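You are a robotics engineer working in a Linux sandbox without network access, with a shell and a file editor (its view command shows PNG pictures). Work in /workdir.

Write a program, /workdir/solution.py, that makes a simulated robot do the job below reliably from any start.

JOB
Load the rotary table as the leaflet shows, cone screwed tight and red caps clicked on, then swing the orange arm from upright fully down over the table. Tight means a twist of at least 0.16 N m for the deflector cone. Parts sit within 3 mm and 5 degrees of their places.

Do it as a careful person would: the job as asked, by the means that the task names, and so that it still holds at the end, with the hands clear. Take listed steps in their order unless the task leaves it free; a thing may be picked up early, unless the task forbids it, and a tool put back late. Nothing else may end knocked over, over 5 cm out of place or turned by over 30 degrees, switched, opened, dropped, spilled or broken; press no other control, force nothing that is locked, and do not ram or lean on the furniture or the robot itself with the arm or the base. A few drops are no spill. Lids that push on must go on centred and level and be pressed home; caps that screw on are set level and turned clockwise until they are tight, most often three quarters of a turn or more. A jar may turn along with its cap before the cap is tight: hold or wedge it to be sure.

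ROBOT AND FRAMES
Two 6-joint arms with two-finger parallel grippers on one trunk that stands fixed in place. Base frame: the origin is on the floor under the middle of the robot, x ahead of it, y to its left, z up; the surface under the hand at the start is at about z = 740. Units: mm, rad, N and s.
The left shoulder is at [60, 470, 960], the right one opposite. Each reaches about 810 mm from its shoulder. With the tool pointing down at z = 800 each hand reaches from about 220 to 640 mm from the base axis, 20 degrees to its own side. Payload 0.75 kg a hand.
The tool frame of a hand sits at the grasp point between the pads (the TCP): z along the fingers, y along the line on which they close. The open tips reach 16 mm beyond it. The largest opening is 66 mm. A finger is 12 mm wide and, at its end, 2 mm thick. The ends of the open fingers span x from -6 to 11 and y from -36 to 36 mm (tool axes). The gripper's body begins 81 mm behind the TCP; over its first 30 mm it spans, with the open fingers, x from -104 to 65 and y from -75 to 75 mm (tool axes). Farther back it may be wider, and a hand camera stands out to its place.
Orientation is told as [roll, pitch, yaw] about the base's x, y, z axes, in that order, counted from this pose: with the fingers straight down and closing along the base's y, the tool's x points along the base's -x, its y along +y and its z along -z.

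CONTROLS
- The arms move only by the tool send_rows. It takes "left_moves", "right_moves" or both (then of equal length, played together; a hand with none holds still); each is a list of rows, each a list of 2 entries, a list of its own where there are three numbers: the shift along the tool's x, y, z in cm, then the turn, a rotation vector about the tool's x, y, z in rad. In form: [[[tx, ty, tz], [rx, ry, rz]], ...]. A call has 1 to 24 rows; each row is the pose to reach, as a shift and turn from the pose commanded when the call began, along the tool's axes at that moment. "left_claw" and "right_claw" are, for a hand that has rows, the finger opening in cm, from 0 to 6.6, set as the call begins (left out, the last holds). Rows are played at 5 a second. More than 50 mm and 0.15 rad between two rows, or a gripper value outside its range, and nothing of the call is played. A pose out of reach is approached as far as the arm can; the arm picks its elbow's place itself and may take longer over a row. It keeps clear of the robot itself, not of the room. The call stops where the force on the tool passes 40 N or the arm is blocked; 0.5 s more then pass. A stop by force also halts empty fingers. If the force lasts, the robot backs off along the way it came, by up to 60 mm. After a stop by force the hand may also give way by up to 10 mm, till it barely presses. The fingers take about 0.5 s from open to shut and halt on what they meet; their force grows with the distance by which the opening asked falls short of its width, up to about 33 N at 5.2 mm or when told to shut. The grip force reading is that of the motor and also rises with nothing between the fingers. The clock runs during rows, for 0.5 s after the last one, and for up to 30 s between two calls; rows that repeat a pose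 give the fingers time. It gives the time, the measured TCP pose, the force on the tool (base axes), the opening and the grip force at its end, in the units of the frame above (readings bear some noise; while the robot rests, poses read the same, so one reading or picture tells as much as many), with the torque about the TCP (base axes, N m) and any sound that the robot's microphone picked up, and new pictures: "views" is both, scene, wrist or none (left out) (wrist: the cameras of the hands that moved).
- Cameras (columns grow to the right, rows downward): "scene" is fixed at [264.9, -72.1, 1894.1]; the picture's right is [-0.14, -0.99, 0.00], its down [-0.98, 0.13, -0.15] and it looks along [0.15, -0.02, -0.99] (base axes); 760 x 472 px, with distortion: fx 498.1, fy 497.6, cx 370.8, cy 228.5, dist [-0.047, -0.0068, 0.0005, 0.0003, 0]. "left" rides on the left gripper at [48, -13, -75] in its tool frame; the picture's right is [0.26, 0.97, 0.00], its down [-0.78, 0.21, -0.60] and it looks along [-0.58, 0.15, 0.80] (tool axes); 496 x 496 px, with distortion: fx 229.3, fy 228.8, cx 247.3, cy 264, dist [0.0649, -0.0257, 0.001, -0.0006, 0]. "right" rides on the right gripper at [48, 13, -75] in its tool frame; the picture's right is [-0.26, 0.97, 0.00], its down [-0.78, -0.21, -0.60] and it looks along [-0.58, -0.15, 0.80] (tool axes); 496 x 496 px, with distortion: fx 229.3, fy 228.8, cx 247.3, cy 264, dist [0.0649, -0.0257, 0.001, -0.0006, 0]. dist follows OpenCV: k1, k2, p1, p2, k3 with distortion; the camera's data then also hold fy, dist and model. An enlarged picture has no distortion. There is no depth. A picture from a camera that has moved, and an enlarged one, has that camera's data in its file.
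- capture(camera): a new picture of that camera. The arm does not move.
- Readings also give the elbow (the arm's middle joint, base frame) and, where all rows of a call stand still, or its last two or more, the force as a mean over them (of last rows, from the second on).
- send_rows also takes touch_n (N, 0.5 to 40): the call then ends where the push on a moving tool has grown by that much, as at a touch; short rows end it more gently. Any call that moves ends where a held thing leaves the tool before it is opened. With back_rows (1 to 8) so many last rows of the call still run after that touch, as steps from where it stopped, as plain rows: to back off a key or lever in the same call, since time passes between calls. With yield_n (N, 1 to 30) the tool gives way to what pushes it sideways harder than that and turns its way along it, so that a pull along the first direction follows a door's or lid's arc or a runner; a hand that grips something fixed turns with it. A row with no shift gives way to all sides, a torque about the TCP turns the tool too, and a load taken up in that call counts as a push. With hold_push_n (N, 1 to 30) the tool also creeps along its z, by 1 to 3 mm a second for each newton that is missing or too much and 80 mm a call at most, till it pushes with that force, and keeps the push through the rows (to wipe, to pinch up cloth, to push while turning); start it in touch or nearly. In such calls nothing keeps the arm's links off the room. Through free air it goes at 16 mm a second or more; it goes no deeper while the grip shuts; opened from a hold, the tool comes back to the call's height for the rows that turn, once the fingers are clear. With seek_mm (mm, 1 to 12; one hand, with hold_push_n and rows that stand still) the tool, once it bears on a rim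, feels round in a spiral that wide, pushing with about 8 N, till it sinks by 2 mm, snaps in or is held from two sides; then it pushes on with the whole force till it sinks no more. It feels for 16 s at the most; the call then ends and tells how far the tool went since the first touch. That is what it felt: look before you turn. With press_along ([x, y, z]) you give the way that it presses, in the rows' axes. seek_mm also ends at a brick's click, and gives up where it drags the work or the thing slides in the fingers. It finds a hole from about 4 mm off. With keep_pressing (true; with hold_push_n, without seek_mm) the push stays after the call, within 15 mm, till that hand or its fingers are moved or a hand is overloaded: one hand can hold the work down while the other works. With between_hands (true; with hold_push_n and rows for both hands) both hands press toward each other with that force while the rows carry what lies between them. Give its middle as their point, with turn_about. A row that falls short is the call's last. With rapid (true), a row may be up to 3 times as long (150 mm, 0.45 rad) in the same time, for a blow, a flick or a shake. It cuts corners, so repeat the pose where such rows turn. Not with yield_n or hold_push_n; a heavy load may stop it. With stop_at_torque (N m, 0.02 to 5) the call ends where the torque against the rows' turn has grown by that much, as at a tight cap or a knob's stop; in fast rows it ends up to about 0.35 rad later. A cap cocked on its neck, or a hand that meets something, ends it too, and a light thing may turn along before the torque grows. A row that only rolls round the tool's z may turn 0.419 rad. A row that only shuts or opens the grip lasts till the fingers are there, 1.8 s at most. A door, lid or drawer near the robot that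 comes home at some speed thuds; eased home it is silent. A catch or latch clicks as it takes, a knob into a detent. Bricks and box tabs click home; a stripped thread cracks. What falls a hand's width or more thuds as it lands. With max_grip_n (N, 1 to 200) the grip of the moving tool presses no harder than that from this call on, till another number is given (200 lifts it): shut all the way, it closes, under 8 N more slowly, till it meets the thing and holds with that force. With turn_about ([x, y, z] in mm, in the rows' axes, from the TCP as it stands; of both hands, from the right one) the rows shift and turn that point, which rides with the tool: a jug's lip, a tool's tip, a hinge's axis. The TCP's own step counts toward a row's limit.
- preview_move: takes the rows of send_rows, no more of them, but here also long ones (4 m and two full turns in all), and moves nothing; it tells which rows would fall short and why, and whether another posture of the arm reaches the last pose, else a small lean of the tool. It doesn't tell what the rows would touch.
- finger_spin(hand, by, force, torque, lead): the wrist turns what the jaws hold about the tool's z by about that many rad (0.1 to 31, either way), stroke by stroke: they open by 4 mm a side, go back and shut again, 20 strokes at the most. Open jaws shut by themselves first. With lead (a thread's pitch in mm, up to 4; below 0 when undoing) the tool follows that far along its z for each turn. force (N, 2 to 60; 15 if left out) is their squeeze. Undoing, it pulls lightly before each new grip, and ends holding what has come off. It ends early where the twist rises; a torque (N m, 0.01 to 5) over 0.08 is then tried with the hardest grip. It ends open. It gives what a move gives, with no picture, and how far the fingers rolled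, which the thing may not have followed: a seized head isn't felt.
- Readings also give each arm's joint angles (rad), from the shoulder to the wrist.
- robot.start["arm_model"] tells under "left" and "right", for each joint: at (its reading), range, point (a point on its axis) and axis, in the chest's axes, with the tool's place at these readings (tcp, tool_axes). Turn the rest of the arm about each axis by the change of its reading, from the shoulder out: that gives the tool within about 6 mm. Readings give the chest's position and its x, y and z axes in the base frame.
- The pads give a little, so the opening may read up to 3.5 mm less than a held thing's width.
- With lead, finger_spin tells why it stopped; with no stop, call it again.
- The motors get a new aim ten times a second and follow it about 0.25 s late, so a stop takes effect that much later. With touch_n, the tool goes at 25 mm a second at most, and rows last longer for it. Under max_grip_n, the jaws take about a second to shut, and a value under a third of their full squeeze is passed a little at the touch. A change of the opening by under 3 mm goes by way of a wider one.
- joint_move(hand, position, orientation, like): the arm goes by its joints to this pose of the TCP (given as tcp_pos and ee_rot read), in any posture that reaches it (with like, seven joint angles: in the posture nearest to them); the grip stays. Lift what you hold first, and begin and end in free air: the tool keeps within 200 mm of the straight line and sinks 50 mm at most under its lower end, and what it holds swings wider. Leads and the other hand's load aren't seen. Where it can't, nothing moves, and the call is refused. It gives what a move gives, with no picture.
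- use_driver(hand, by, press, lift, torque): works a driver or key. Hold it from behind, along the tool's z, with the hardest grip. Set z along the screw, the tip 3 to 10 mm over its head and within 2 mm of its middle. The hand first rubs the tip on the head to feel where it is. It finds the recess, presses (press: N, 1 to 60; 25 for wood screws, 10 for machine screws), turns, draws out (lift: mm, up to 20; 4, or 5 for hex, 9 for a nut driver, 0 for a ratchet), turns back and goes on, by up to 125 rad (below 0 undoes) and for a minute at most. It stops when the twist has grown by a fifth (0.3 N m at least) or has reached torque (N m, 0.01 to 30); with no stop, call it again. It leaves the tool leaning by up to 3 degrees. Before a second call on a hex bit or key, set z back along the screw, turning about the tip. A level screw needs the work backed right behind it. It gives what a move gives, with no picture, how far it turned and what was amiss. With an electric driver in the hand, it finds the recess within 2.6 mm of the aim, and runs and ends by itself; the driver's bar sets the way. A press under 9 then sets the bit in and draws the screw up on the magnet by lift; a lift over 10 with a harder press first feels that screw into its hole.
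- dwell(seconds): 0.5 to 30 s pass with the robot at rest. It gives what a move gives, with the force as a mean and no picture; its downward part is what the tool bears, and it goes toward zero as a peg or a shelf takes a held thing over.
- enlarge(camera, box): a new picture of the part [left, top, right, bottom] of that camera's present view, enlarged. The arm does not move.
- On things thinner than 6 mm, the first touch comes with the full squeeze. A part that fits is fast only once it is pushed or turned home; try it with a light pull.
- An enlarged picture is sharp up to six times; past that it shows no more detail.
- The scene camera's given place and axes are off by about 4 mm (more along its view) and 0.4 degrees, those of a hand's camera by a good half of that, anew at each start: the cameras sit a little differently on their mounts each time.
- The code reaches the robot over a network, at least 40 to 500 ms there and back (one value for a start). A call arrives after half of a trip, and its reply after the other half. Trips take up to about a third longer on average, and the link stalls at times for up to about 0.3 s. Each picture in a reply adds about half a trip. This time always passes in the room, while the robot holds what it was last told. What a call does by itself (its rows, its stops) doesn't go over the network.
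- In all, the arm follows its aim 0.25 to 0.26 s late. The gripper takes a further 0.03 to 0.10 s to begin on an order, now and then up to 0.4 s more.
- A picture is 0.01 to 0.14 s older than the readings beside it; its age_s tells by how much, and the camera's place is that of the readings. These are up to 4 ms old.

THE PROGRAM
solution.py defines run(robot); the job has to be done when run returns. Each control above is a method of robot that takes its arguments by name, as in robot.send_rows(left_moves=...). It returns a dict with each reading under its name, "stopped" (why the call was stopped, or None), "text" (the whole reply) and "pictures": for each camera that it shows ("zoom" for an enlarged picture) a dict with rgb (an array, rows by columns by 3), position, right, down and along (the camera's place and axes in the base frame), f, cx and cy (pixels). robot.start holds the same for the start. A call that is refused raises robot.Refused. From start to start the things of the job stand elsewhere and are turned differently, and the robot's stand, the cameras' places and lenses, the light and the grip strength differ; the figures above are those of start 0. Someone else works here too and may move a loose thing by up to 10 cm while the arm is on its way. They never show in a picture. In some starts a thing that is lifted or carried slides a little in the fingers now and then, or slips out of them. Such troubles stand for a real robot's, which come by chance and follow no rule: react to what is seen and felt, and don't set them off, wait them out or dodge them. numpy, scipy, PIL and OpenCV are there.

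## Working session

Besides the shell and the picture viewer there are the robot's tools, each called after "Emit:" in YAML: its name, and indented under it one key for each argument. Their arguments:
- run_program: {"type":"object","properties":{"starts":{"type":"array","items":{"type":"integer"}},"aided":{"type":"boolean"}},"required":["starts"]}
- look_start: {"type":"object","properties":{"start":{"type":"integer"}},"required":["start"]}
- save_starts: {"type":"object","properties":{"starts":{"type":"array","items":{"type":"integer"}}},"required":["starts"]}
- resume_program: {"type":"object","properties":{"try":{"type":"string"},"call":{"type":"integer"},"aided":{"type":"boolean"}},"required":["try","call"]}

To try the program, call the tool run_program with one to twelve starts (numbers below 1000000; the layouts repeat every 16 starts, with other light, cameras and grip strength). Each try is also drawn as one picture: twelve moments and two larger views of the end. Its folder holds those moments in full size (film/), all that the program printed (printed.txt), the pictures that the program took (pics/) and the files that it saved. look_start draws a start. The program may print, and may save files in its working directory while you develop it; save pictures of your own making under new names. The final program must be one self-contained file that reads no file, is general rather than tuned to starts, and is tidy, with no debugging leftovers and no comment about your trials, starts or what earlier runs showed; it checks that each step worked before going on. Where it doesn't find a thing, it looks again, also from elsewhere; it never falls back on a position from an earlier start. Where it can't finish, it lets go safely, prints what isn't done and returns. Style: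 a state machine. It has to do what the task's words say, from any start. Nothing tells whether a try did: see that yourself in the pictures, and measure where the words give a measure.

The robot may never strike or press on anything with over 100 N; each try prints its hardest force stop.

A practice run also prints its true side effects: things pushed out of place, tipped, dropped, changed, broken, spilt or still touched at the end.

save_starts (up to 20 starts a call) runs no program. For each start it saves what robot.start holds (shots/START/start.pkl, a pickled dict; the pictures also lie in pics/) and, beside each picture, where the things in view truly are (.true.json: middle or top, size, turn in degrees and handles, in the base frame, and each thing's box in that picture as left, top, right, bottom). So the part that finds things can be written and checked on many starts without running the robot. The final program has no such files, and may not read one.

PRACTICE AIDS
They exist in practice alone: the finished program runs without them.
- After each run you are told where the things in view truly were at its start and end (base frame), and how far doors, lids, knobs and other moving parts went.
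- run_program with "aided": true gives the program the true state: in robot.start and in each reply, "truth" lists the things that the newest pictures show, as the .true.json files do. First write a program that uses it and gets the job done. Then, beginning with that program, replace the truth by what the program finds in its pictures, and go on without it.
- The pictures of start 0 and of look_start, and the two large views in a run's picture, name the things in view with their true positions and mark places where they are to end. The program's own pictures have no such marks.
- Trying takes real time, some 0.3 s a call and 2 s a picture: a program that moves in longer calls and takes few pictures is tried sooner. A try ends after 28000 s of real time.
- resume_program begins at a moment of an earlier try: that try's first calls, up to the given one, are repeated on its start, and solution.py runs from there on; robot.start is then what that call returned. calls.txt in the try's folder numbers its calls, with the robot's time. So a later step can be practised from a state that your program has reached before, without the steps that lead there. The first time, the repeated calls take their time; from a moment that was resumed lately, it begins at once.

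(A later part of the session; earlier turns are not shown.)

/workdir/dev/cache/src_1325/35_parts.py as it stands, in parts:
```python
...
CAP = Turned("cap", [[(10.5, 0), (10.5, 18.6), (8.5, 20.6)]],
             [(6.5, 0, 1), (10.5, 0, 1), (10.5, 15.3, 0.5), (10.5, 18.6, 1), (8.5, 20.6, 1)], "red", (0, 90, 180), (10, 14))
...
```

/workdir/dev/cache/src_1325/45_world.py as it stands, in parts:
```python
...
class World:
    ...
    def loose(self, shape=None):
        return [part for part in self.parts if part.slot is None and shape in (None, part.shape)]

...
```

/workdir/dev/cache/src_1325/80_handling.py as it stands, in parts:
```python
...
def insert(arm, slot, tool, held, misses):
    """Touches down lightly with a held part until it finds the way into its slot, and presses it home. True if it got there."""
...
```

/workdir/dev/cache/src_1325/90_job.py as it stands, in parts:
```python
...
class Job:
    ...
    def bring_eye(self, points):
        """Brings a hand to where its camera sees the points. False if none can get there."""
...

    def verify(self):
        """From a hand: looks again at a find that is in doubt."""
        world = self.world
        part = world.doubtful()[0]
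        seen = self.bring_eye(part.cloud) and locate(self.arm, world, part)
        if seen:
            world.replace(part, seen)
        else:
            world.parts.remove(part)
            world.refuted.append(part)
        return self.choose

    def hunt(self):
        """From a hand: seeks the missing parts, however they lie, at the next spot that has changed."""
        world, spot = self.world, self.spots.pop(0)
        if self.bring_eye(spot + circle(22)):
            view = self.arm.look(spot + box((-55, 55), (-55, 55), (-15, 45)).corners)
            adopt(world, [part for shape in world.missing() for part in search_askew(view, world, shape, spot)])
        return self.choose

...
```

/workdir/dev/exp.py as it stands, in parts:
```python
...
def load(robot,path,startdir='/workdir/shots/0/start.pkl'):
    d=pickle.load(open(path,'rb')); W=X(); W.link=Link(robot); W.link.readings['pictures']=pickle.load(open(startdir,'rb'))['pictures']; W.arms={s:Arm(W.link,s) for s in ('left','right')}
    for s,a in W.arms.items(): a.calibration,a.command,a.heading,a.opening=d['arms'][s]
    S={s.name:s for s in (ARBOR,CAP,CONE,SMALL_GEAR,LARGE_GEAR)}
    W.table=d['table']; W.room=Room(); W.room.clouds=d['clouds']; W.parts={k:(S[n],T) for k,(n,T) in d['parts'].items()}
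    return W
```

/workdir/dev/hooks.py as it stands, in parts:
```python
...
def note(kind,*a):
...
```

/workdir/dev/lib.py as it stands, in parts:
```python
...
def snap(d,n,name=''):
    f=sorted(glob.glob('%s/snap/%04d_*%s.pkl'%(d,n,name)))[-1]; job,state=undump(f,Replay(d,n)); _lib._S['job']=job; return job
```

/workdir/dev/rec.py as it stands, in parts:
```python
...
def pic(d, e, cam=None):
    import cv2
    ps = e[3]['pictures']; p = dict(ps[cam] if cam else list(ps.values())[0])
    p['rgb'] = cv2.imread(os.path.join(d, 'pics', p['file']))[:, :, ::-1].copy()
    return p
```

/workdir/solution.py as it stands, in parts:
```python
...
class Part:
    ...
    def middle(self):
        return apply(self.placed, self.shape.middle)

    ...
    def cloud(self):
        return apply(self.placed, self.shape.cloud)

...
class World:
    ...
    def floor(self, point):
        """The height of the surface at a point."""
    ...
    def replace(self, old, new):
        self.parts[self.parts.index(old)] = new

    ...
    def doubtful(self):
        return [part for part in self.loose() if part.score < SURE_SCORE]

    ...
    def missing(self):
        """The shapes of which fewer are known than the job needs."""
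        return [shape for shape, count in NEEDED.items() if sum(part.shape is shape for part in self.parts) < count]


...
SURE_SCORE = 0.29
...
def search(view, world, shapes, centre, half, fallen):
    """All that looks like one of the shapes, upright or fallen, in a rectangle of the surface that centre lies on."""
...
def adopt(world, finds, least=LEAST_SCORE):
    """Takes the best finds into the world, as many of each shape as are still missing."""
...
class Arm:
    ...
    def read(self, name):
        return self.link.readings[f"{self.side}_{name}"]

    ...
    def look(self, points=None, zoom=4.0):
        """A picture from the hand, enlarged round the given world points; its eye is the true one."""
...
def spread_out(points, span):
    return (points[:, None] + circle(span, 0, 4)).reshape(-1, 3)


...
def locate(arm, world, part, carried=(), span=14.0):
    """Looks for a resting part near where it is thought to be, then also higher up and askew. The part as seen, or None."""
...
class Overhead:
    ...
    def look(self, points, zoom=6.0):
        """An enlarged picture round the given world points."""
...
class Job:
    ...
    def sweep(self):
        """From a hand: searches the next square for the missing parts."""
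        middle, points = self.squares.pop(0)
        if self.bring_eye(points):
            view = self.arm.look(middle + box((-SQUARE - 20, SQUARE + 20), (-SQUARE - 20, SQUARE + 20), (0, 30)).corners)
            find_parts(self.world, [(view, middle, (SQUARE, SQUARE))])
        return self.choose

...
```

```bash
cd /workdir; sed -n '/^def search(/,/^def find_parts/p' solution.py; sed -n '/^def locate/,/^def in_hand/p' solution.py; grep -n "refuted" solution.py; ls runs/039_start57/snap | sed -n 14,32p
```

```text
def search(view, world, shapes, centre, half, fallen):
    """All that looks like one of the shapes, upright or fallen, in a rectangle of the surface that centre lies on."""
    view = world.unexplained(view)
    distance = np.linalg.norm(centre - view.eye[:3, 3])
    span, eye = min(0.05 * distance + 8, 60.0, max(half)), view.eye[:3, 3]
    step = max(1.2, 1.5 * distance / view.focal[0])
    hulls = view.fingers + [hull.moved(inverse(view.eye)) for hull in world.bulk]
    found = []
    for spot in cells(centre, half, span):
        for shape in shapes_worth_trying(view, shapes, spot, span):
            for tilt in shape.tilts[1:] if fallen else shape.tilts[:1]:
                tries = [hit for heading in shape.postures(tilt) for hit in
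                         slide(view, lambda e: shape.outline(e, step), shape.resting(tilt, heading, spot), span + 2, 1.0, count=5)]
                taken = []
                for score, placed in sorted(tries, key=lambda t: -t[0])[:30]:
                    middle = apply(placed, shape.middle)
                    rise = world.floor(middle) - spot[2]
                    if score < 0.7 * LEAST_SCORE or abs(rise) > 12 or len(taken) > 5:
                        continue
                    placed = shifted(placed, (eye - middle) * rise / (eye - middle)[2])
                    if any(gap(placed, other)[0] < 6 for other in taken) or not has_colour(view, shape, placed, hulls):
                        continue
                    taken.append(placed)
                    part = refine(view, shape, placed, at_rest(placed), hulls, 2.0 if tilt == 0 else 3.0)
                    if part.score > LEAST_SCORE and world.has_room_for(part):
                        part.view = view
                        found.append(part)
    return found


def search_askew(view, world, shape, spot):
    """All that looks like a part near a spot, whichever way it lies and whatever it is propped up on."""
    view = world.unexplained(view)
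    step = max(1.2, 1.5 * np.linalg.norm(spot - view.eye[:3, 3]) / view.focal[0])
    hulls = view.fingers + [hull.moved(inverse(view.eye)) for hull in world.bulk]
    tilts = np.linspace(0, np.pi, len(shape.postures(1.0)) // 2 + 1)
    starts = [pose(about_z(heading) @ about_y(tilt) @ about_z(phase), spot + rise * UP) @ pose(None, -shape.middle)
              for tilt in tilts for heading in shape.postures(tilt) for phase in shape.phases for rise in (0, 28)]
    hits = [hit for start in starts for hit in slide(view, lambda e: shape.outline(e, step), start, 35.0, 1.2, axes=view.eye[:3, :2].T)]

    def fitted(placed):
        for slack in (3.5, 2.0):
            part = refine(view, shape, placed, [12, 12, 12, 0.2, 0.2, 0.2], hulls, slack)
            placed, part.view = part.placed, view
        sound = BENCH_Z - 4 < part.cloud[:, 2].min() < world.floor(part.middle) + 65 and has_colour(view, shape, placed, hulls)
        return [part] * bool(sound)

    found = [part for _, placed in sorted(hits, key=lambda hit: -hit[0])[:30] for part in fitted(placed)]
    for best in sorted(found, key=lambda part: -part.score)[:3]:
        for depth, turn in product((-12, 0, 12), circle(0.15, 0, 4) @ view.eye[:3, :3].T):
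            found += fitted(shifted(turned_about(best.placed, turn, best.middle), depth * unit(best.middle - view.eye[:3, 3])))
    return found


def novelties(world, areas, earlier):
    """The spots where the pictures show edges that the earlier ones did not, and that no known thing accounts for."""
    found, spots = [], []
    for (view, centre, half), (old, _, _) in zip(areas, earlier):
        now, before = (np.linalg.norm(picture.slants(1), axis=-1) for picture in (view, old))
        fresh = np.maximum(now - cv2.dilate(before, np.ones((3, 3))) - 0.15, 0) * world.unexplained(view).free
        fresh = cv2.GaussianBlur(fresh, (0, 0), 12 * view.focal[0] / np.linalg.norm(centre - view.eye[:3, 3]))
        grid = np.array([[*spot[:2], world.floor(spot) + 15] for spot in cells(centre, half, 5.0)])
        found += zip(sample(fresh, view.pixels(apply(inverse(view.eye), grid))[None])[0], grid)
    for amount, spot in sorted(found, key=lambda item: -item[0]):
        if amount > 0.015 and len(spots) < 4 and all(np.linalg.norm(spot - other) > 50 for other in spots):
            spots.append(spot)
    return spots


def adopt(world, finds, least=LEAST_SCORE):
    """Takes the best finds into the world, as many of each shape as are still missing."""
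    for part in sorted(finds, key=lambda part: -part.score):
        refuted = any(other.shape is part.shape and np.linalg.norm(other.middle - part.middle) < 8 for other in world.refuted)
        if (part.score >= least and part.shape in world.missing() and not refuted
                and not any(overlap(part.view, part, other) for other in world.parts)):
            world.parts.append(part)


def find_parts(world, areas):
def locate(arm, world, part, carried=(), span=14.0):
    """Looks for a resting part near where it is thought to be, then also higher up and askew. The part as seen, or None."""
    shape, region = part.shape, spread_out(part.cloud[::3], span)
    view = arm.look(region, 5.0)
    view = view if shape.colour == "red" else world.unexplained(view, part)
    hulls = in_the_way(view, [*world.knobs, *world.bulk, *world.solids(part), *carried], region)
    upright = abs(part.placed[2, 2]) > 0.99
    starts = [turned_about(part.placed, turn * UP, part.middle) for turn in (shape.phases if upright else (0, -0.15, 0.15))]
    seen = best_fit(view, shape, starts, span, at_rest(part.placed, 1.5, 0.02), hulls)
    if seen.score < 1.3 * CLOSE_SCORE:
        starts = [shifted(turned_about(start, turn, part.middle), rise * UP)
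                  for start in starts[::2] for turn in [np.zeros(3), *circle(0.25, 0, 6)] for rise in (0, 10, 24)]
        askew = best_fit(view, shape, starts, span + 6, at_rest(part.placed, 5.0, 0.12), hulls)
        seen = askew if askew.score > 1.2 * seen.score else seen
    if seen.score > CLOSE_SCORE and (shape.colour != "red" or has_colour(view, shape, seen.placed, hulls)):
        return Part(shape, seen.placed, SURE_SCORE)
    return None


def pinched(shape, held):
    """A part's pose in the tool frame once the fingers have squeezed it square between them."""
    axis = unit(held[:3, 2] * [1, 0, 1])
    return pose(turn_between(held[:3, 2], axis) @ held[:3, :3], apply(held, shape.middle) * [1, 0, 1] - shape.height / 2 * axis)


def in_hand(view, shape, held):
815:        self.refuted = []  # what seemed a part from afar and was none from close by
1137:        refuted = any(other.shape is part.shape and np.linalg.norm(other.middle - part.middle) < 8 for other in world.refuted)
1138:        if (part.score >= least and part.shape in world.missing() and not refuted
2492:            world.refuted.append(part)
2541:            for notes in (self.world.refuted, self.world.blocked, self.planner.settled):
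0074_014_check.pkl
0075_015_survey.pkl
0086_016_choose.pkl
0086_017_verify.pkl
0088_018_choose.pkl
0088_019_sweep.pkl
0090_020_choose.pkl
0090_021_verify.pkl
0092_022_choose.pkl
0092_023_sweep.pkl
0094_024_choose.pkl
0094_025_sweep.pkl
0096_026_choose.pkl
0096_027_sweep.pkl
0098_028_choose.pkl
0098_029_sweep.pkl
0101_030_choose.pkl
0101_031_sweep.pkl
0103_032_choose.pkl
```

```bash
cd /workdir; export OMP_NUM_THREADS=1 OPENBLAS_NUM_THREADS=1; cat > dev/t54.py <<'E'
import sys,time; sys.path.insert(0,'/workdir/dev')
from lib import *
d='/workdir/runs/039_start57'; R=rec.load(d); tiles=[]
job=snap(d,75,'survey'); w=job.world; c=w.table[:3,3]
print([(p.middle-c).round() for p in w.loose(CAP)],[round(p.score,2) for p in w.loose(CAP)])
ims=[]
for n in range(76,95):
    e=R[n]
    if e[1] in('enlarge','capture'):
        p=rec.pic(d,e,list(e[3]['pictures'])[0]); ims.append((n,p['rgb']))
for n,im in ims: print(n,im.shape,R[n][2])
sel=[im for n,im in ims if n in (88,90,92,94)]
cv2.imwrite('/tmp/m.png',np.hstack([cv2.resize(i,(400,400)) for i in sel])[...,::-1])
E
timeout 60 python3 dev/t54.py
```

```text
[array([-159.,  120.,  -38.]), array([-30., 408., -38.]), array([218., 399., -38.]), array([ 35., 319., -34.]), array([201.,  66., -39.])] [np.float64(0.62), np.float64(0.55), np.float64(0.48), np.float64(0.47), np.float64(0.58)]
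77 (473, 760, 3) {'camera': 'scene', 'box': [320, 199, 485, 302]}
78 (473, 760, 3) {'camera': 'scene', 'box': [333, 299, 612, 472]}
79 (473, 760, 3) {'camera': 'scene', 'box': [215, 196, 516, 383]}
80 (473, 760, 3) {'camera': 'scene', 'box': [133, 105, 407, 274]}
81 (473, 760, 3) {'camera': 'scene', 'box': [367, 250, 683, 446]}
82 (473, 760, 3) {'camera': 'scene', 'box': [275, 152, 563, 332]}
83 (473, 760, 3) {'camera': 'scene', 'box': [192, 66, 454, 228]}
84 (473, 760, 3) {'camera': 'scene', 'box': [424, 204, 726, 391]}
85 (473, 760, 3) {'camera': 'scene', 'box': [332, 111, 608, 283]}
86 (473, 760, 3) {'camera': 'scene', 'box': [248, 29, 499, 185]}
88 (496, 496, 3) {'camera': 'left', 'box': [176, 147, 276, 247]}
90 (496, 496, 3) {'camera': 'left', 'box': [0, 23, 236, 260]}
92 (496, 496, 3) {'camera': 'left', 'box': [164, 140, 263, 240]}
94 (496, 496, 3) {'camera': 'left', 'box': [164, 0, 425, 260]}
```

View /tmp/m.png

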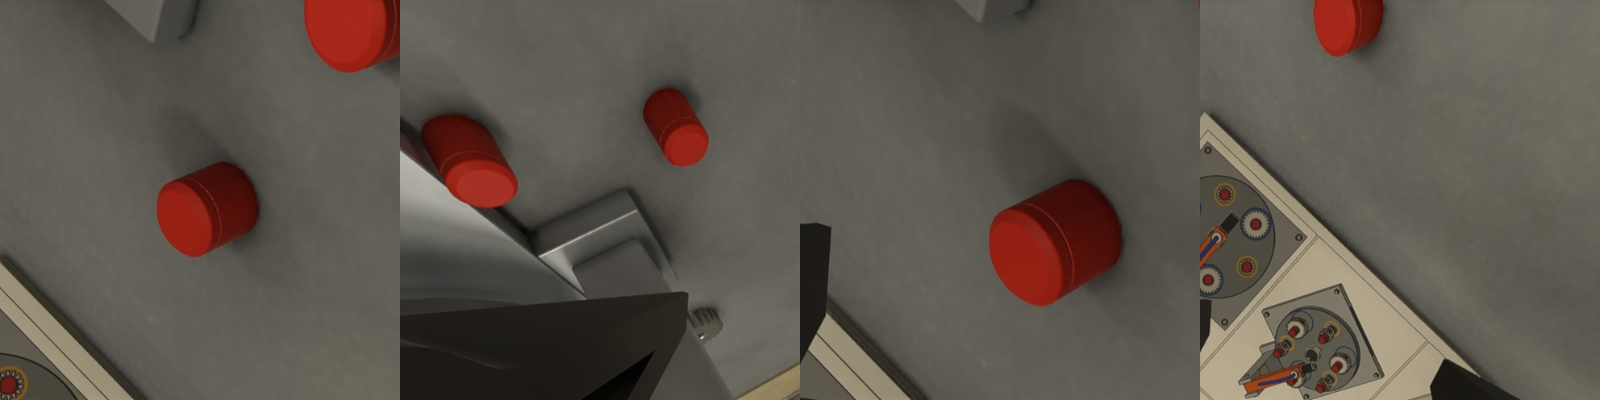

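```bash
cd /workdir; export OMP_NUM_THREADS=1 OPENBLAS_NUM_THREADS=1; python3 - <<'E'
p='/workdir/src/47_finding.py'; s=open(p).read()
a='''        refuted = any(other.shape is part.shape and np.linalg.norm(other.middle - part.middle) < 8 for other in world.refuted)
'''
b='''        refuted = any(other.shape is part.shape and np.linalg.norm(other.middle - part.middle) < 8
                      and abs(other.tilt - part.tilt) < 0.5 for other in world.refuted)
'''
assert s.count(a)==1; open(p,'w').write(s.replace(a,b))
E
cat > dev/t55.py <<'E'
import sys,time; sys.path.insert(0,'/workdir/dev')
from lib import *
import lib
d='/workdir/runs/039_start57'
lib.travel=lambda *a,**k:None
job=snap(d,88,'sweep'); w=job.world; c=w.table[:3,3]; R=rec.load(d)
print('refuted',[((p.middle-c).round(),round(p.tilt,2)) for p in w.refuted])
arm=next(a for a in job.arms if a.side=='left'); job.link.readings=R[89][3]; job.arm=arm
job.bring_eye=lambda p:True
job.sweep()
print([((p.middle-c).round().tolist(),round(float(p.score),2),round(float(p.tilt),2)) for p in w.loose(CAP)],w.missing())
E
timeout 100 python3 dev/t55.py 2>&1 | tail -5; python3 dev/build.py final; cp solution.py dev/cache/final_1715.py; diff dev/cache/final_1325.py solution.py
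```

```text
refuted [(array([198.,  68., -37.]), np.float64(1.56))]
[([-159.0, 120.0, -38.0], 0.62, 0.0), ([-30.0, 408.0, -38.0], 0.55, 0.0), ([218.0, 399.0, -38.0], 0.48, 0.0), ([35.0, 319.0, -34.0], 0.47, 0.0), ([126.0, 90.0, -38.0], 0.47, 0.0), ([202.0, 55.0, -37.0], 0.2, 1.48)] []
2770 lines
1137c1137,1138
<         refuted = any(other.shape is part.shape and np.linalg.norm(other.middle - part.middle) < 8 for other in world.refuted)
---
>         refuted = any(other.shape is part.shape and np.linalg.norm(other.middle - part.middle) < 8
>                       and abs(other.tilt - part.tilt) < 0.5 for other in world.refuted)
1728c1729
<     ways, steps, cloud, middle = circle(1.0, 0.0, 120), np.arange(4, 33, 4), part.cloud, part.middle
---
>     ways, steps, hull, middle = circle(1.0, 0.0, 120), np.arange(4, 33, 4), part.hull, part.middle
1730c1731,1733
<     free = np.cumprod([[obstacles.tree.query(cloud + step * way)[0].min() > 3 for step in steps] for way in ways], axis=1)
---
>     points = obstacles.near(middle, part.shape.radius + 55)
>     least = hull.distance(points).min(initial=3.5) - 0.5  # a part that stands against something may slide along it
>     free = np.cumprod([[hull.distance(points - step * way).min(initial=np.inf) > least for step in steps] for way in ways], axis=1)
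1741c1744
<     useful = useful_pushes(world, obstacles, part)
---
>     useful, highest = useful_pushes(world, obstacles, part), part.cloud[:, 2].max() - floor - 4
1754,1755c1757,1759
<         room = min(room, 5) + 6 * min(collar_gap - 0.5, 0) - 60 * max(stick[:3, 2] @ way, 0)
<         merit = room + (room > 0) * share * gain / 2.5 - 0.1 * rise - max(front[2] - stub[:, 2].min() + rise - 12, 0)
---
>         contact = front[2] - stub[:, 2].min() + rise
>         room = min(room, 5) + 6 * min(collar_gap - 0.5, 0) - 60 * max(stick[:3, 2] @ way, 0) - 3 * max(contact - highest, 0)
>         merit = room + (room > 0) * share * gain / 2.5 - 0.1 * rise - max(contact - 12, 0)
1759c1763
<     low, high = np.r_[0, 0, 0.4, 4, low], np.r_[len(useful) - 0.01, len(grips) - 0.01, 1, 9, high]
---
>     low, high = np.r_[0, 0, 0.4, 4, low], np.r_[len(useful) - 0.01, len(grips) - 0.01, 1, 15, high]
1910c1914,1915
<         self.settled.update(self.world.loose())
---
>         if not self.world.loose(ARBOR):
>             self.settled.update(self.world.loose())
```

```bash
cd /workdir; export OMP_NUM_THREADS=1 OPENBLAS_NUM_THREADS=1; cat > dev/t55.py <<'E'
import sys,time; sys.path.insert(0,'/workdir/dev')
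from lib import *
import lib
d='/workdir/runs/039_start57'
f=lib.find_parts
def fp(w,a):
    r=f(w,a); print('finds',[((p.middle-c).round().tolist(),round(float(p.score),2),round(float(p.tilt),2)) for p in sorted(r,key=lambda p:-p.score)[:6]]); return r
lib.find_parts=fp
for n in (88,92):
    job=snap(d,n,'sweep'); w=job.world; c=w.table[:3,3]; R=rec.load(d)
    print('squares',[(m-c).round().tolist() for m,_ in job.squares])
    arm=next(a for a in job.arms if a.side=='left'); job.link.readings=R[n+1][3]; job.arm=arm
    job.bring_eye=lambda p:True
    job.sweep()
    print([((p.middle-c).round().tolist(),round(float(p.score),2),round(float(p.tilt),2)) for p in w.loose(CAP)][-1:],w.missing())
job=snap(d,86,'verify'); w=job.world; job.link.readings=R[87][3]; arm=job.arm=next(a for a in job.arms if a.side=='left')
part=w.doubtful()[0]; w.parts.remove(part); v=arm.look(spread_out(part.cloud[::3],14),5.0); t=time.time()
fp(w,[(v,np.r_[part.middle[:2],w.floor(part.middle)],(14.,14.))]); print(time.time()-t,w.missing())
E
timeout 100 python3 dev/t55.py 2>&1 | tail -12; sed -n '/^def search_squares/,/^def /p;/^def cells/,/^def /p' solution.py; grep -n "def doubtful" -A4 solution.py; grep -n "^SURE_SCORE\|^LEAST_SCORE\|^CLOSE_SCORE" solution.py
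```

```text
squares [[170.0, -0.0, -48.0], [290.0, 120.0, -48.0], [50.0, 120.0, -48.0], [290.0, -0.0, -48.0], [50.0, -120.0, -48.0], [-70.0, 120.0, -48.0], [170.0, 120.0, -48.0], [290.0, 360.0, -48.0]]
finds [([202.0, 55.0, -37.0], 0.2, 1.48), ([204.0, 55.0, -37.0], 0.19, 1.49), ([203.0, 52.0, -37.0], 0.19, 1.52)]
[([202.0, 55.0, -37.0], 0.2, 1.48)] []
squares [[290.0, 120.0, -48.0], [50.0, 120.0, -48.0], [290.0, -0.0, -48.0], [50.0, -120.0, -48.0], [-70.0, 120.0, -48.0], [170.0, 120.0, -48.0], [290.0, 360.0, -48.0]]
finds []
[([126.0, 90.0, -38.0], 0.47, 0.0)] [<lib.Turned object at 0x7f8883b8a990>]
finds [([200.0, 68.0, -39.0], 0.59, 0.01)]
0.23834872245788574 []
def cells(centre, half, span):
    """Middles of squares, span to either side, that cover a rectangle."""
    counts = np.ceil(np.asarray(half) / span - 1e-6).astype(int)
    return [centre + [x * span, y * span, 0] for x, y in product(*(range(1 - n, n, 2) for n in counts))]


def from_above(view, centre, half, grain):
def search_squares(world, eye, everywhere=False):
    """The squares of the workplace that are hidden from the eye, then the others if told, as their middles and points to look at."""
    centre, squares = world.table[:3, 3], []
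    for middle in cells(apply(world.table, [50, 0, BENCH_Z - DISC_Z]), (270, 540), SQUARE):
        points = np.array([point + 10 * UP for point in cells(middle, (SQUARE, SQUARE), 6.0) if world.floor(point) < DISC_Z])
        points = points[np.all([hull.distance(points) > 8 for hull in world.bulk], axis=0)] if len(points) else points
        if len(points) > 10:
            hidden = np.any([hull.hides(eye, points) for hull in world.bulk], axis=0)
            squares.append((hidden.sum() - np.linalg.norm(middle - centre) / 1000, middle, points[hidden] if hidden.sum() > 4 else points))
    squares += [(0, middle, middle + circle(40, 10)) for middle in cells(centre, (DISC_RADIUS, DISC_RADIUS), SQUARE - 5)]
    return [square[1:] for square in sorted(squares, key=lambda square: -square[0]) if everywhere or square[0] > 0]


def calibrate(arm, world):
885:    def doubtful(self):
886-        return [part for part in self.loose() if part.score < SURE_SCORE]
887-
888-    def steps_done(self):
889-        filled = {part.slot for part in self.parts}
904:LEAST_SCORE = 0.17
905:SURE_SCORE = 0.29
1928:CLOSE_SCORE = 0.2
```

```bash
cd /workdir; export OMP_NUM_THREADS=1 OPENBLAS_NUM_THREADS=1; python3 - <<'E'
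p='/workdir/src/90_job.py'; s=open(p).read()
a=s[s.index('    def verify(self):'):s.index('    def hunt(self):')]
b='''    def verify(self):
        """From a hand: looks again at a find that is in doubt. A part that seemed to lie may be standing."""
        world = self.world
        part = world.doubtful()[0]
        in_sight = self.bring_eye(part.cloud)
        if seen := in_sight and locate(self.arm, world, part):
            world.replace(part, seen)
            return self.choose
        world.parts.remove(part)
        world.refuted.append(part)
        if in_sight:
            view, spot = self.arm.look(spread_out(part.cloud[::3], 25.0), 5.0), np.r_[part.middle[:2], world.floor(part.middle)]
            adopt(world, search(view, world, [part.shape], spot, (20.0, 20.0), False), SURE_SCORE)
        return self.choose

'''
open(p,'w').write(s.replace(a,b))
E
cat > dev/t56.py <<'E'
import sys,time; sys.path.insert(0,'/workdir/dev')
from lib import *
d='/workdir/runs/039_start57'; R=rec.load(d)
for n in (86,90):
    job=snap(d,n,'verify'); w=job.world; c=w.table[:3,3]; job.link.readings=R[n+1][3]; arm=job.arm=next(a for a in job.arms if a.side=='left')
    job.bring_eye=lambda p:True
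    look=arm.look
    def again(*a,look=look,n=n): job.link.robot.n=n; return look(*a)
    arm.look=again
    print(job.verify().__name__,[((p.middle-c).round().tolist(),round(float(p.score),2),round(float(p.tilt),2)) for p in w.loose(CAP)][-1:],w.missing())
E
timeout 100 python3 dev/t56.py 2>&1 | tail -5; python3 dev/build.py final; cp solution.py dev/cache/final_1715.py; grep -c "hooks\|note(" solution.py
```

```text
  askew cap score 0.07 at [192.1  79.  -27.3] moved [-6.27 10.77 10.23] turn 2.6 tilt 86.9 zoom 5.0
choose [([200.0, 68.0, -39.0], 0.59, 0.01)] []
  locate cap score 0.06 at [209.5  57.2 -37.2] moved [7.26 2.72 0.23] turn 12.2 tilt 86.6 zoom 5.0
  askew cap score 0.06 at [194.8  68.1 -38.1] moved [-7.43 13.62 -0.66] turn 6.9 tilt 85.5 zoom 5.0
choose [([200.0, 68.0, -38.0], 0.59, 0.01)] []
2773 lines
0
```

Emit:
run_program:
  starts: [73,64]

```text
start 73: the program ran to its end; ended at 1803 s after 914 calls; force stops 0; side effects: none; picture: runs/040_start73/film.png
truly, at the start (base frame, mm): arbor middle [446.0, 174.0, 768.0], turned 111.0 degrees; large gear middle [313.0, -161.0, 748.0], turned 28.0 degrees; arbor middle [291.0, 43.0, 768.0], turned 106.0 degrees; small gear middle [385.0, -486.0, 752.0], turned -102.0 degrees; arbor middle [381.0, 286.0, 768.0], turned -106.0 degrees; large gear middle [612.0, -271.0, 748.0], turned 144.0 degrees; arbor middle [309.0, 243.0, 768.0], turned 164.0 degrees; small gear middle [563.0, -512.0, 748.0], turned 0.0 degrees; arbor middle [486.0, 20.0, 768.0], turned 32.0 degrees; large gear middle [365.0, -317.0, 752.0], turned -27.0 degrees; arbor middle [308.0, 132.0, 768.0], turned -41.0 degrees; small gear middle [504.0, -603.0, 748.0], turned 40.0 degrees; mask cap middle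 [489.0, 199.0, 754.0], turned 20.0 degrees; mask cap middle [296.0, -1.0, 750.0], turned -87.0 degrees; mask cap middle [605.0, -57.0, 750.0], turned -159.0 degrees; mask cap middle [655.0, -51.0, 750.0], turned 115.0 degrees
truly, at the end (base frame, mm): arbor middle [522.0, -159.0, 817.0], turned 30.0 degrees; large gear middle [455.0, -198.0, 822.0], turned 68.0 degrees; small gear middle [455.0, -42.0, 822.0], turned 79.0 degrees; large gear middle [522.0, -81.0, 822.0], turned 157.0 degrees; arbor middle [387.0, -159.0, 817.0], turned 1.0 degrees; small gear middle [522.0, -159.0, 822.0], turned 30.0 degrees; arbor middle [455.0, -42.0, 817.0], turned 25.0 degrees; large gear middle [387.0, -82.0, 822.0], turned -112.0 degrees; small gear middle [387.0, -160.0, 822.0], turned 98.0 degrees; mask cap middle [522.0, -159.0, 841.0], turned 122.0 degrees; mask cap middle [455.0, -198.0, 841.0], turned -116.0 degrees; mask cap middle [387.0, -81.0, 841.0], turned -137.0 degrees; mask cap middle [387.0, -159.0, 841.0], turned 20.0 degrees; mask cap middle [455.0, -42.0, 841.0], turned -157.0 degrees; mask cap middle [522.0, -81.0, 841.0], turned 80.0 degrees; deflector cone middle [455.0, -120.0, 817.0], turned -114.0 degrees
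carry: stopped in row 1 (right hand): the held thing left the tool; the commanded pose is now the measured one
The table is loaded and the orange arm is down.

start 64: the program ran to its end; ended at 1044 s after 597 calls; force stops 1, the hardest at 40 N; side effects: none; picture: runs/040_start64/film.png
truly, at the start (base frame, mm): arbor middle [354.0, 44.0, 768.0], turned -14.0 degrees; large gear middle [695.0, -500.0, 748.0], turned -118.0 degrees; arbor middle [328.0, -18.0, 768.0], turned 71.0 degrees; small gear middle [385.0, -637.0, 748.0], turned -23.0 degrees; arbor middle [339.0, -181.0, 768.0], turned 46.0 degrees; large gear middle [722.0, -254.0, 748.0], turned -57.0 degrees; arbor middle [576.0, 112.0, 772.0], turned 161.0 degrees; small gear middle [346.0, -510.0, 748.0], turned -12.0 degrees; arbor middle [466.0, -32.0, 768.0], turned -35.0 degrees; large gear middle [342.0, -357.0, 748.0], turned -127.0 degrees; arbor middle [361.0, 147.0, 750.0], turned 39.0 degrees; small gear middle [363.0, -235.0, 748.0], turned -128.0 degrees; mask cap middle [434.0, 243.0, 750.0], turned 149.0 degrees; mask cap middle [519.0, 161.0, 750.0], turned 11.0 degrees; mask cap middle [532.0, -19.0, 750.0], turned -173.0 degrees; mask cap middle [658.0, -97.0, 750.0], turned 24.0 degrees
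truly, at the end (base frame, mm): large gear middle [573.0, -131.0, 822.0], turned -83.0 degrees; arbor middle [437.0, -209.0, 817.0], turned 40.0 degrees; small gear middle [573.0, -208.0, 822.0], turned -165.0 degrees; large gear middle [438.0, -131.0, 822.0], turned -160.0 degrees; small gear middle [505.0, -92.0, 822.0], turned -97.0 degrees; arbor middle [573.0, -209.0, 817.0], turned -125.0 degrees; large gear middle [505.0, -248.0, 822.0], turned -113.0 degrees; small gear middle [437.0, -209.0, 822.0], turned -108.0 degrees; mask cap middle [505.0, -92.0, 841.0], turned 119.0 degrees; mask cap middle [573.0, -131.0, 841.0], turned -109.0 degrees; mask cap middle [573.0, -209.0, 841.0], turned -61.0 degrees; mask cap middle [437.0, -209.0, 841.0], turned -113.0 degrees; mask cap middle [437.0, -131.0, 841.0], turned -162.0 degrees; mask cap middle [505.0, -248.0, 841.0], turned -76.0 degrees; deflector cone middle [505.0, -170.0, 817.0], turned -41.0 degrees
approach: the arbor is not where it was seen
carry: stopped in row 5 (right hand): the force on the tool passed its limit at 40 N (the readings are from after the stop); the commanded pose is now the measured one
The table is loaded and the orange arm is down.
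```

View /workdir/runs/040_start73/film.png

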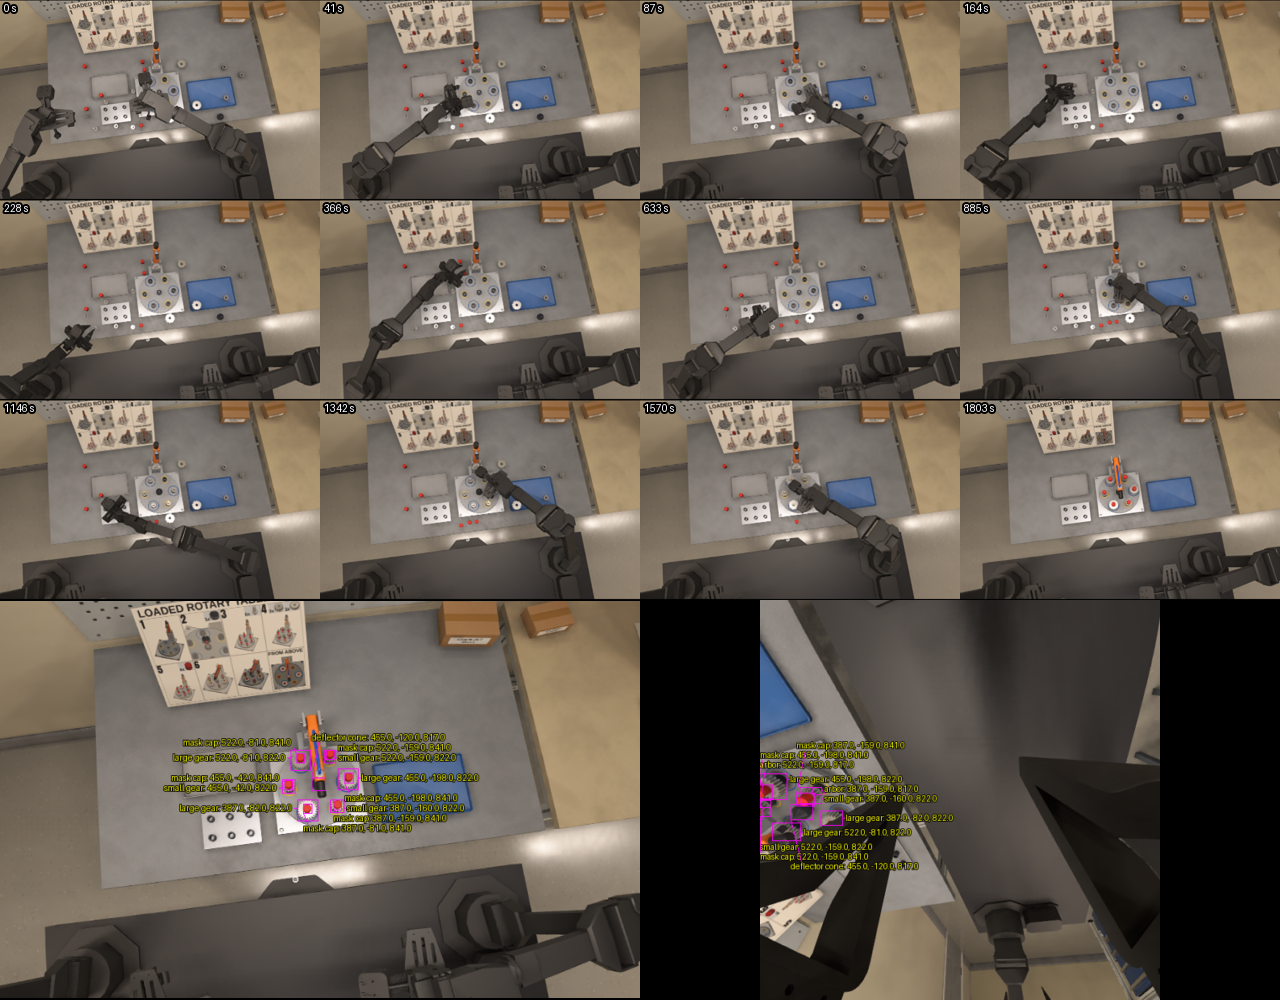

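View /workdir/runs/040_start64/film.png

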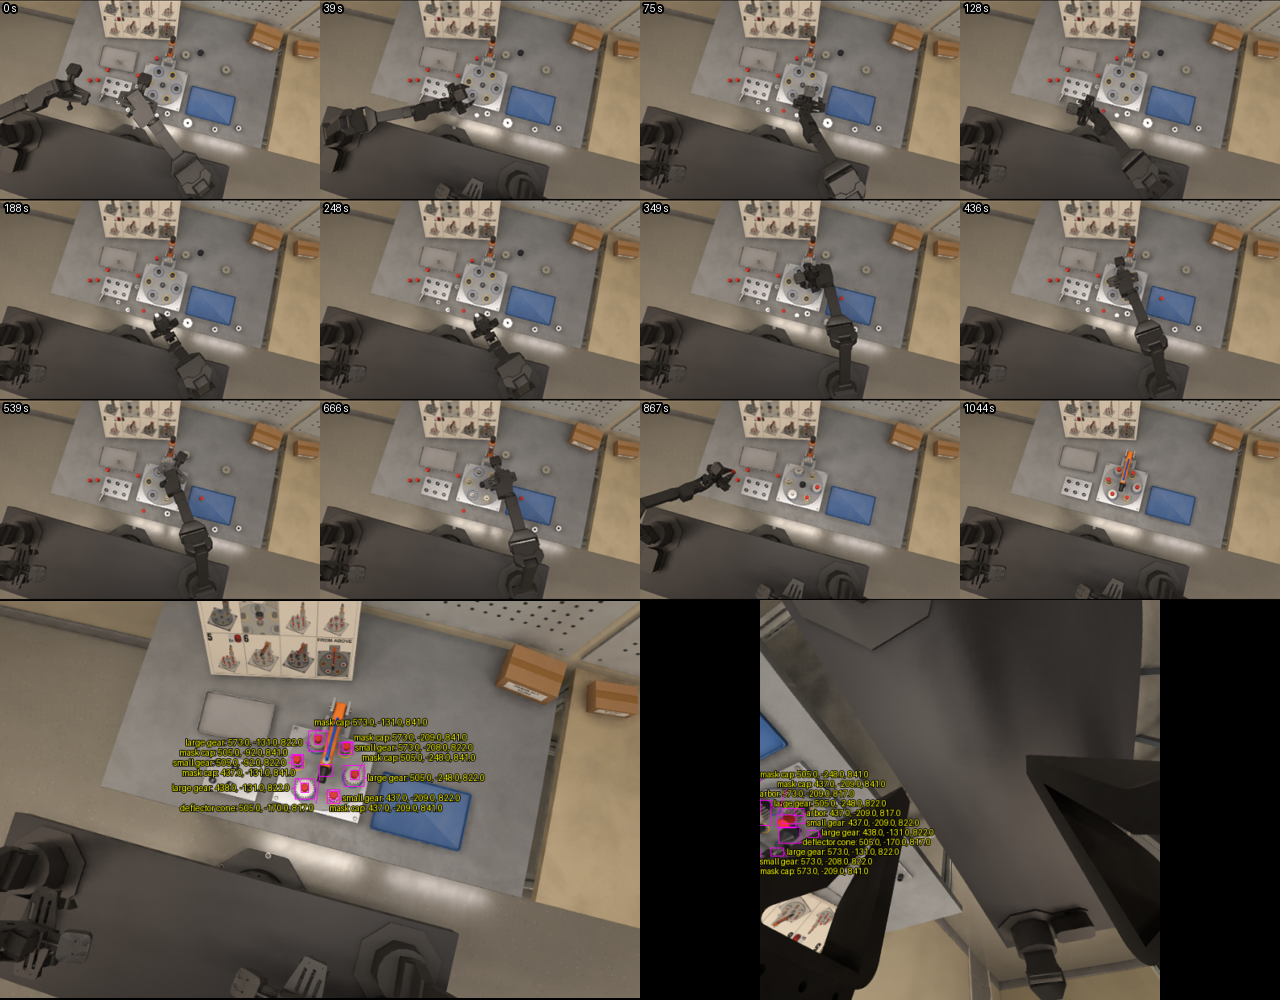

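```bash
cd /workdir; cmp solution.py runs/040_start64/solution.py && echo "solution.py is the tried file"; grep -c "hooks\|note(\|open(\|pickle" solution.py
```

```text
solution.py is the tried file
0
```

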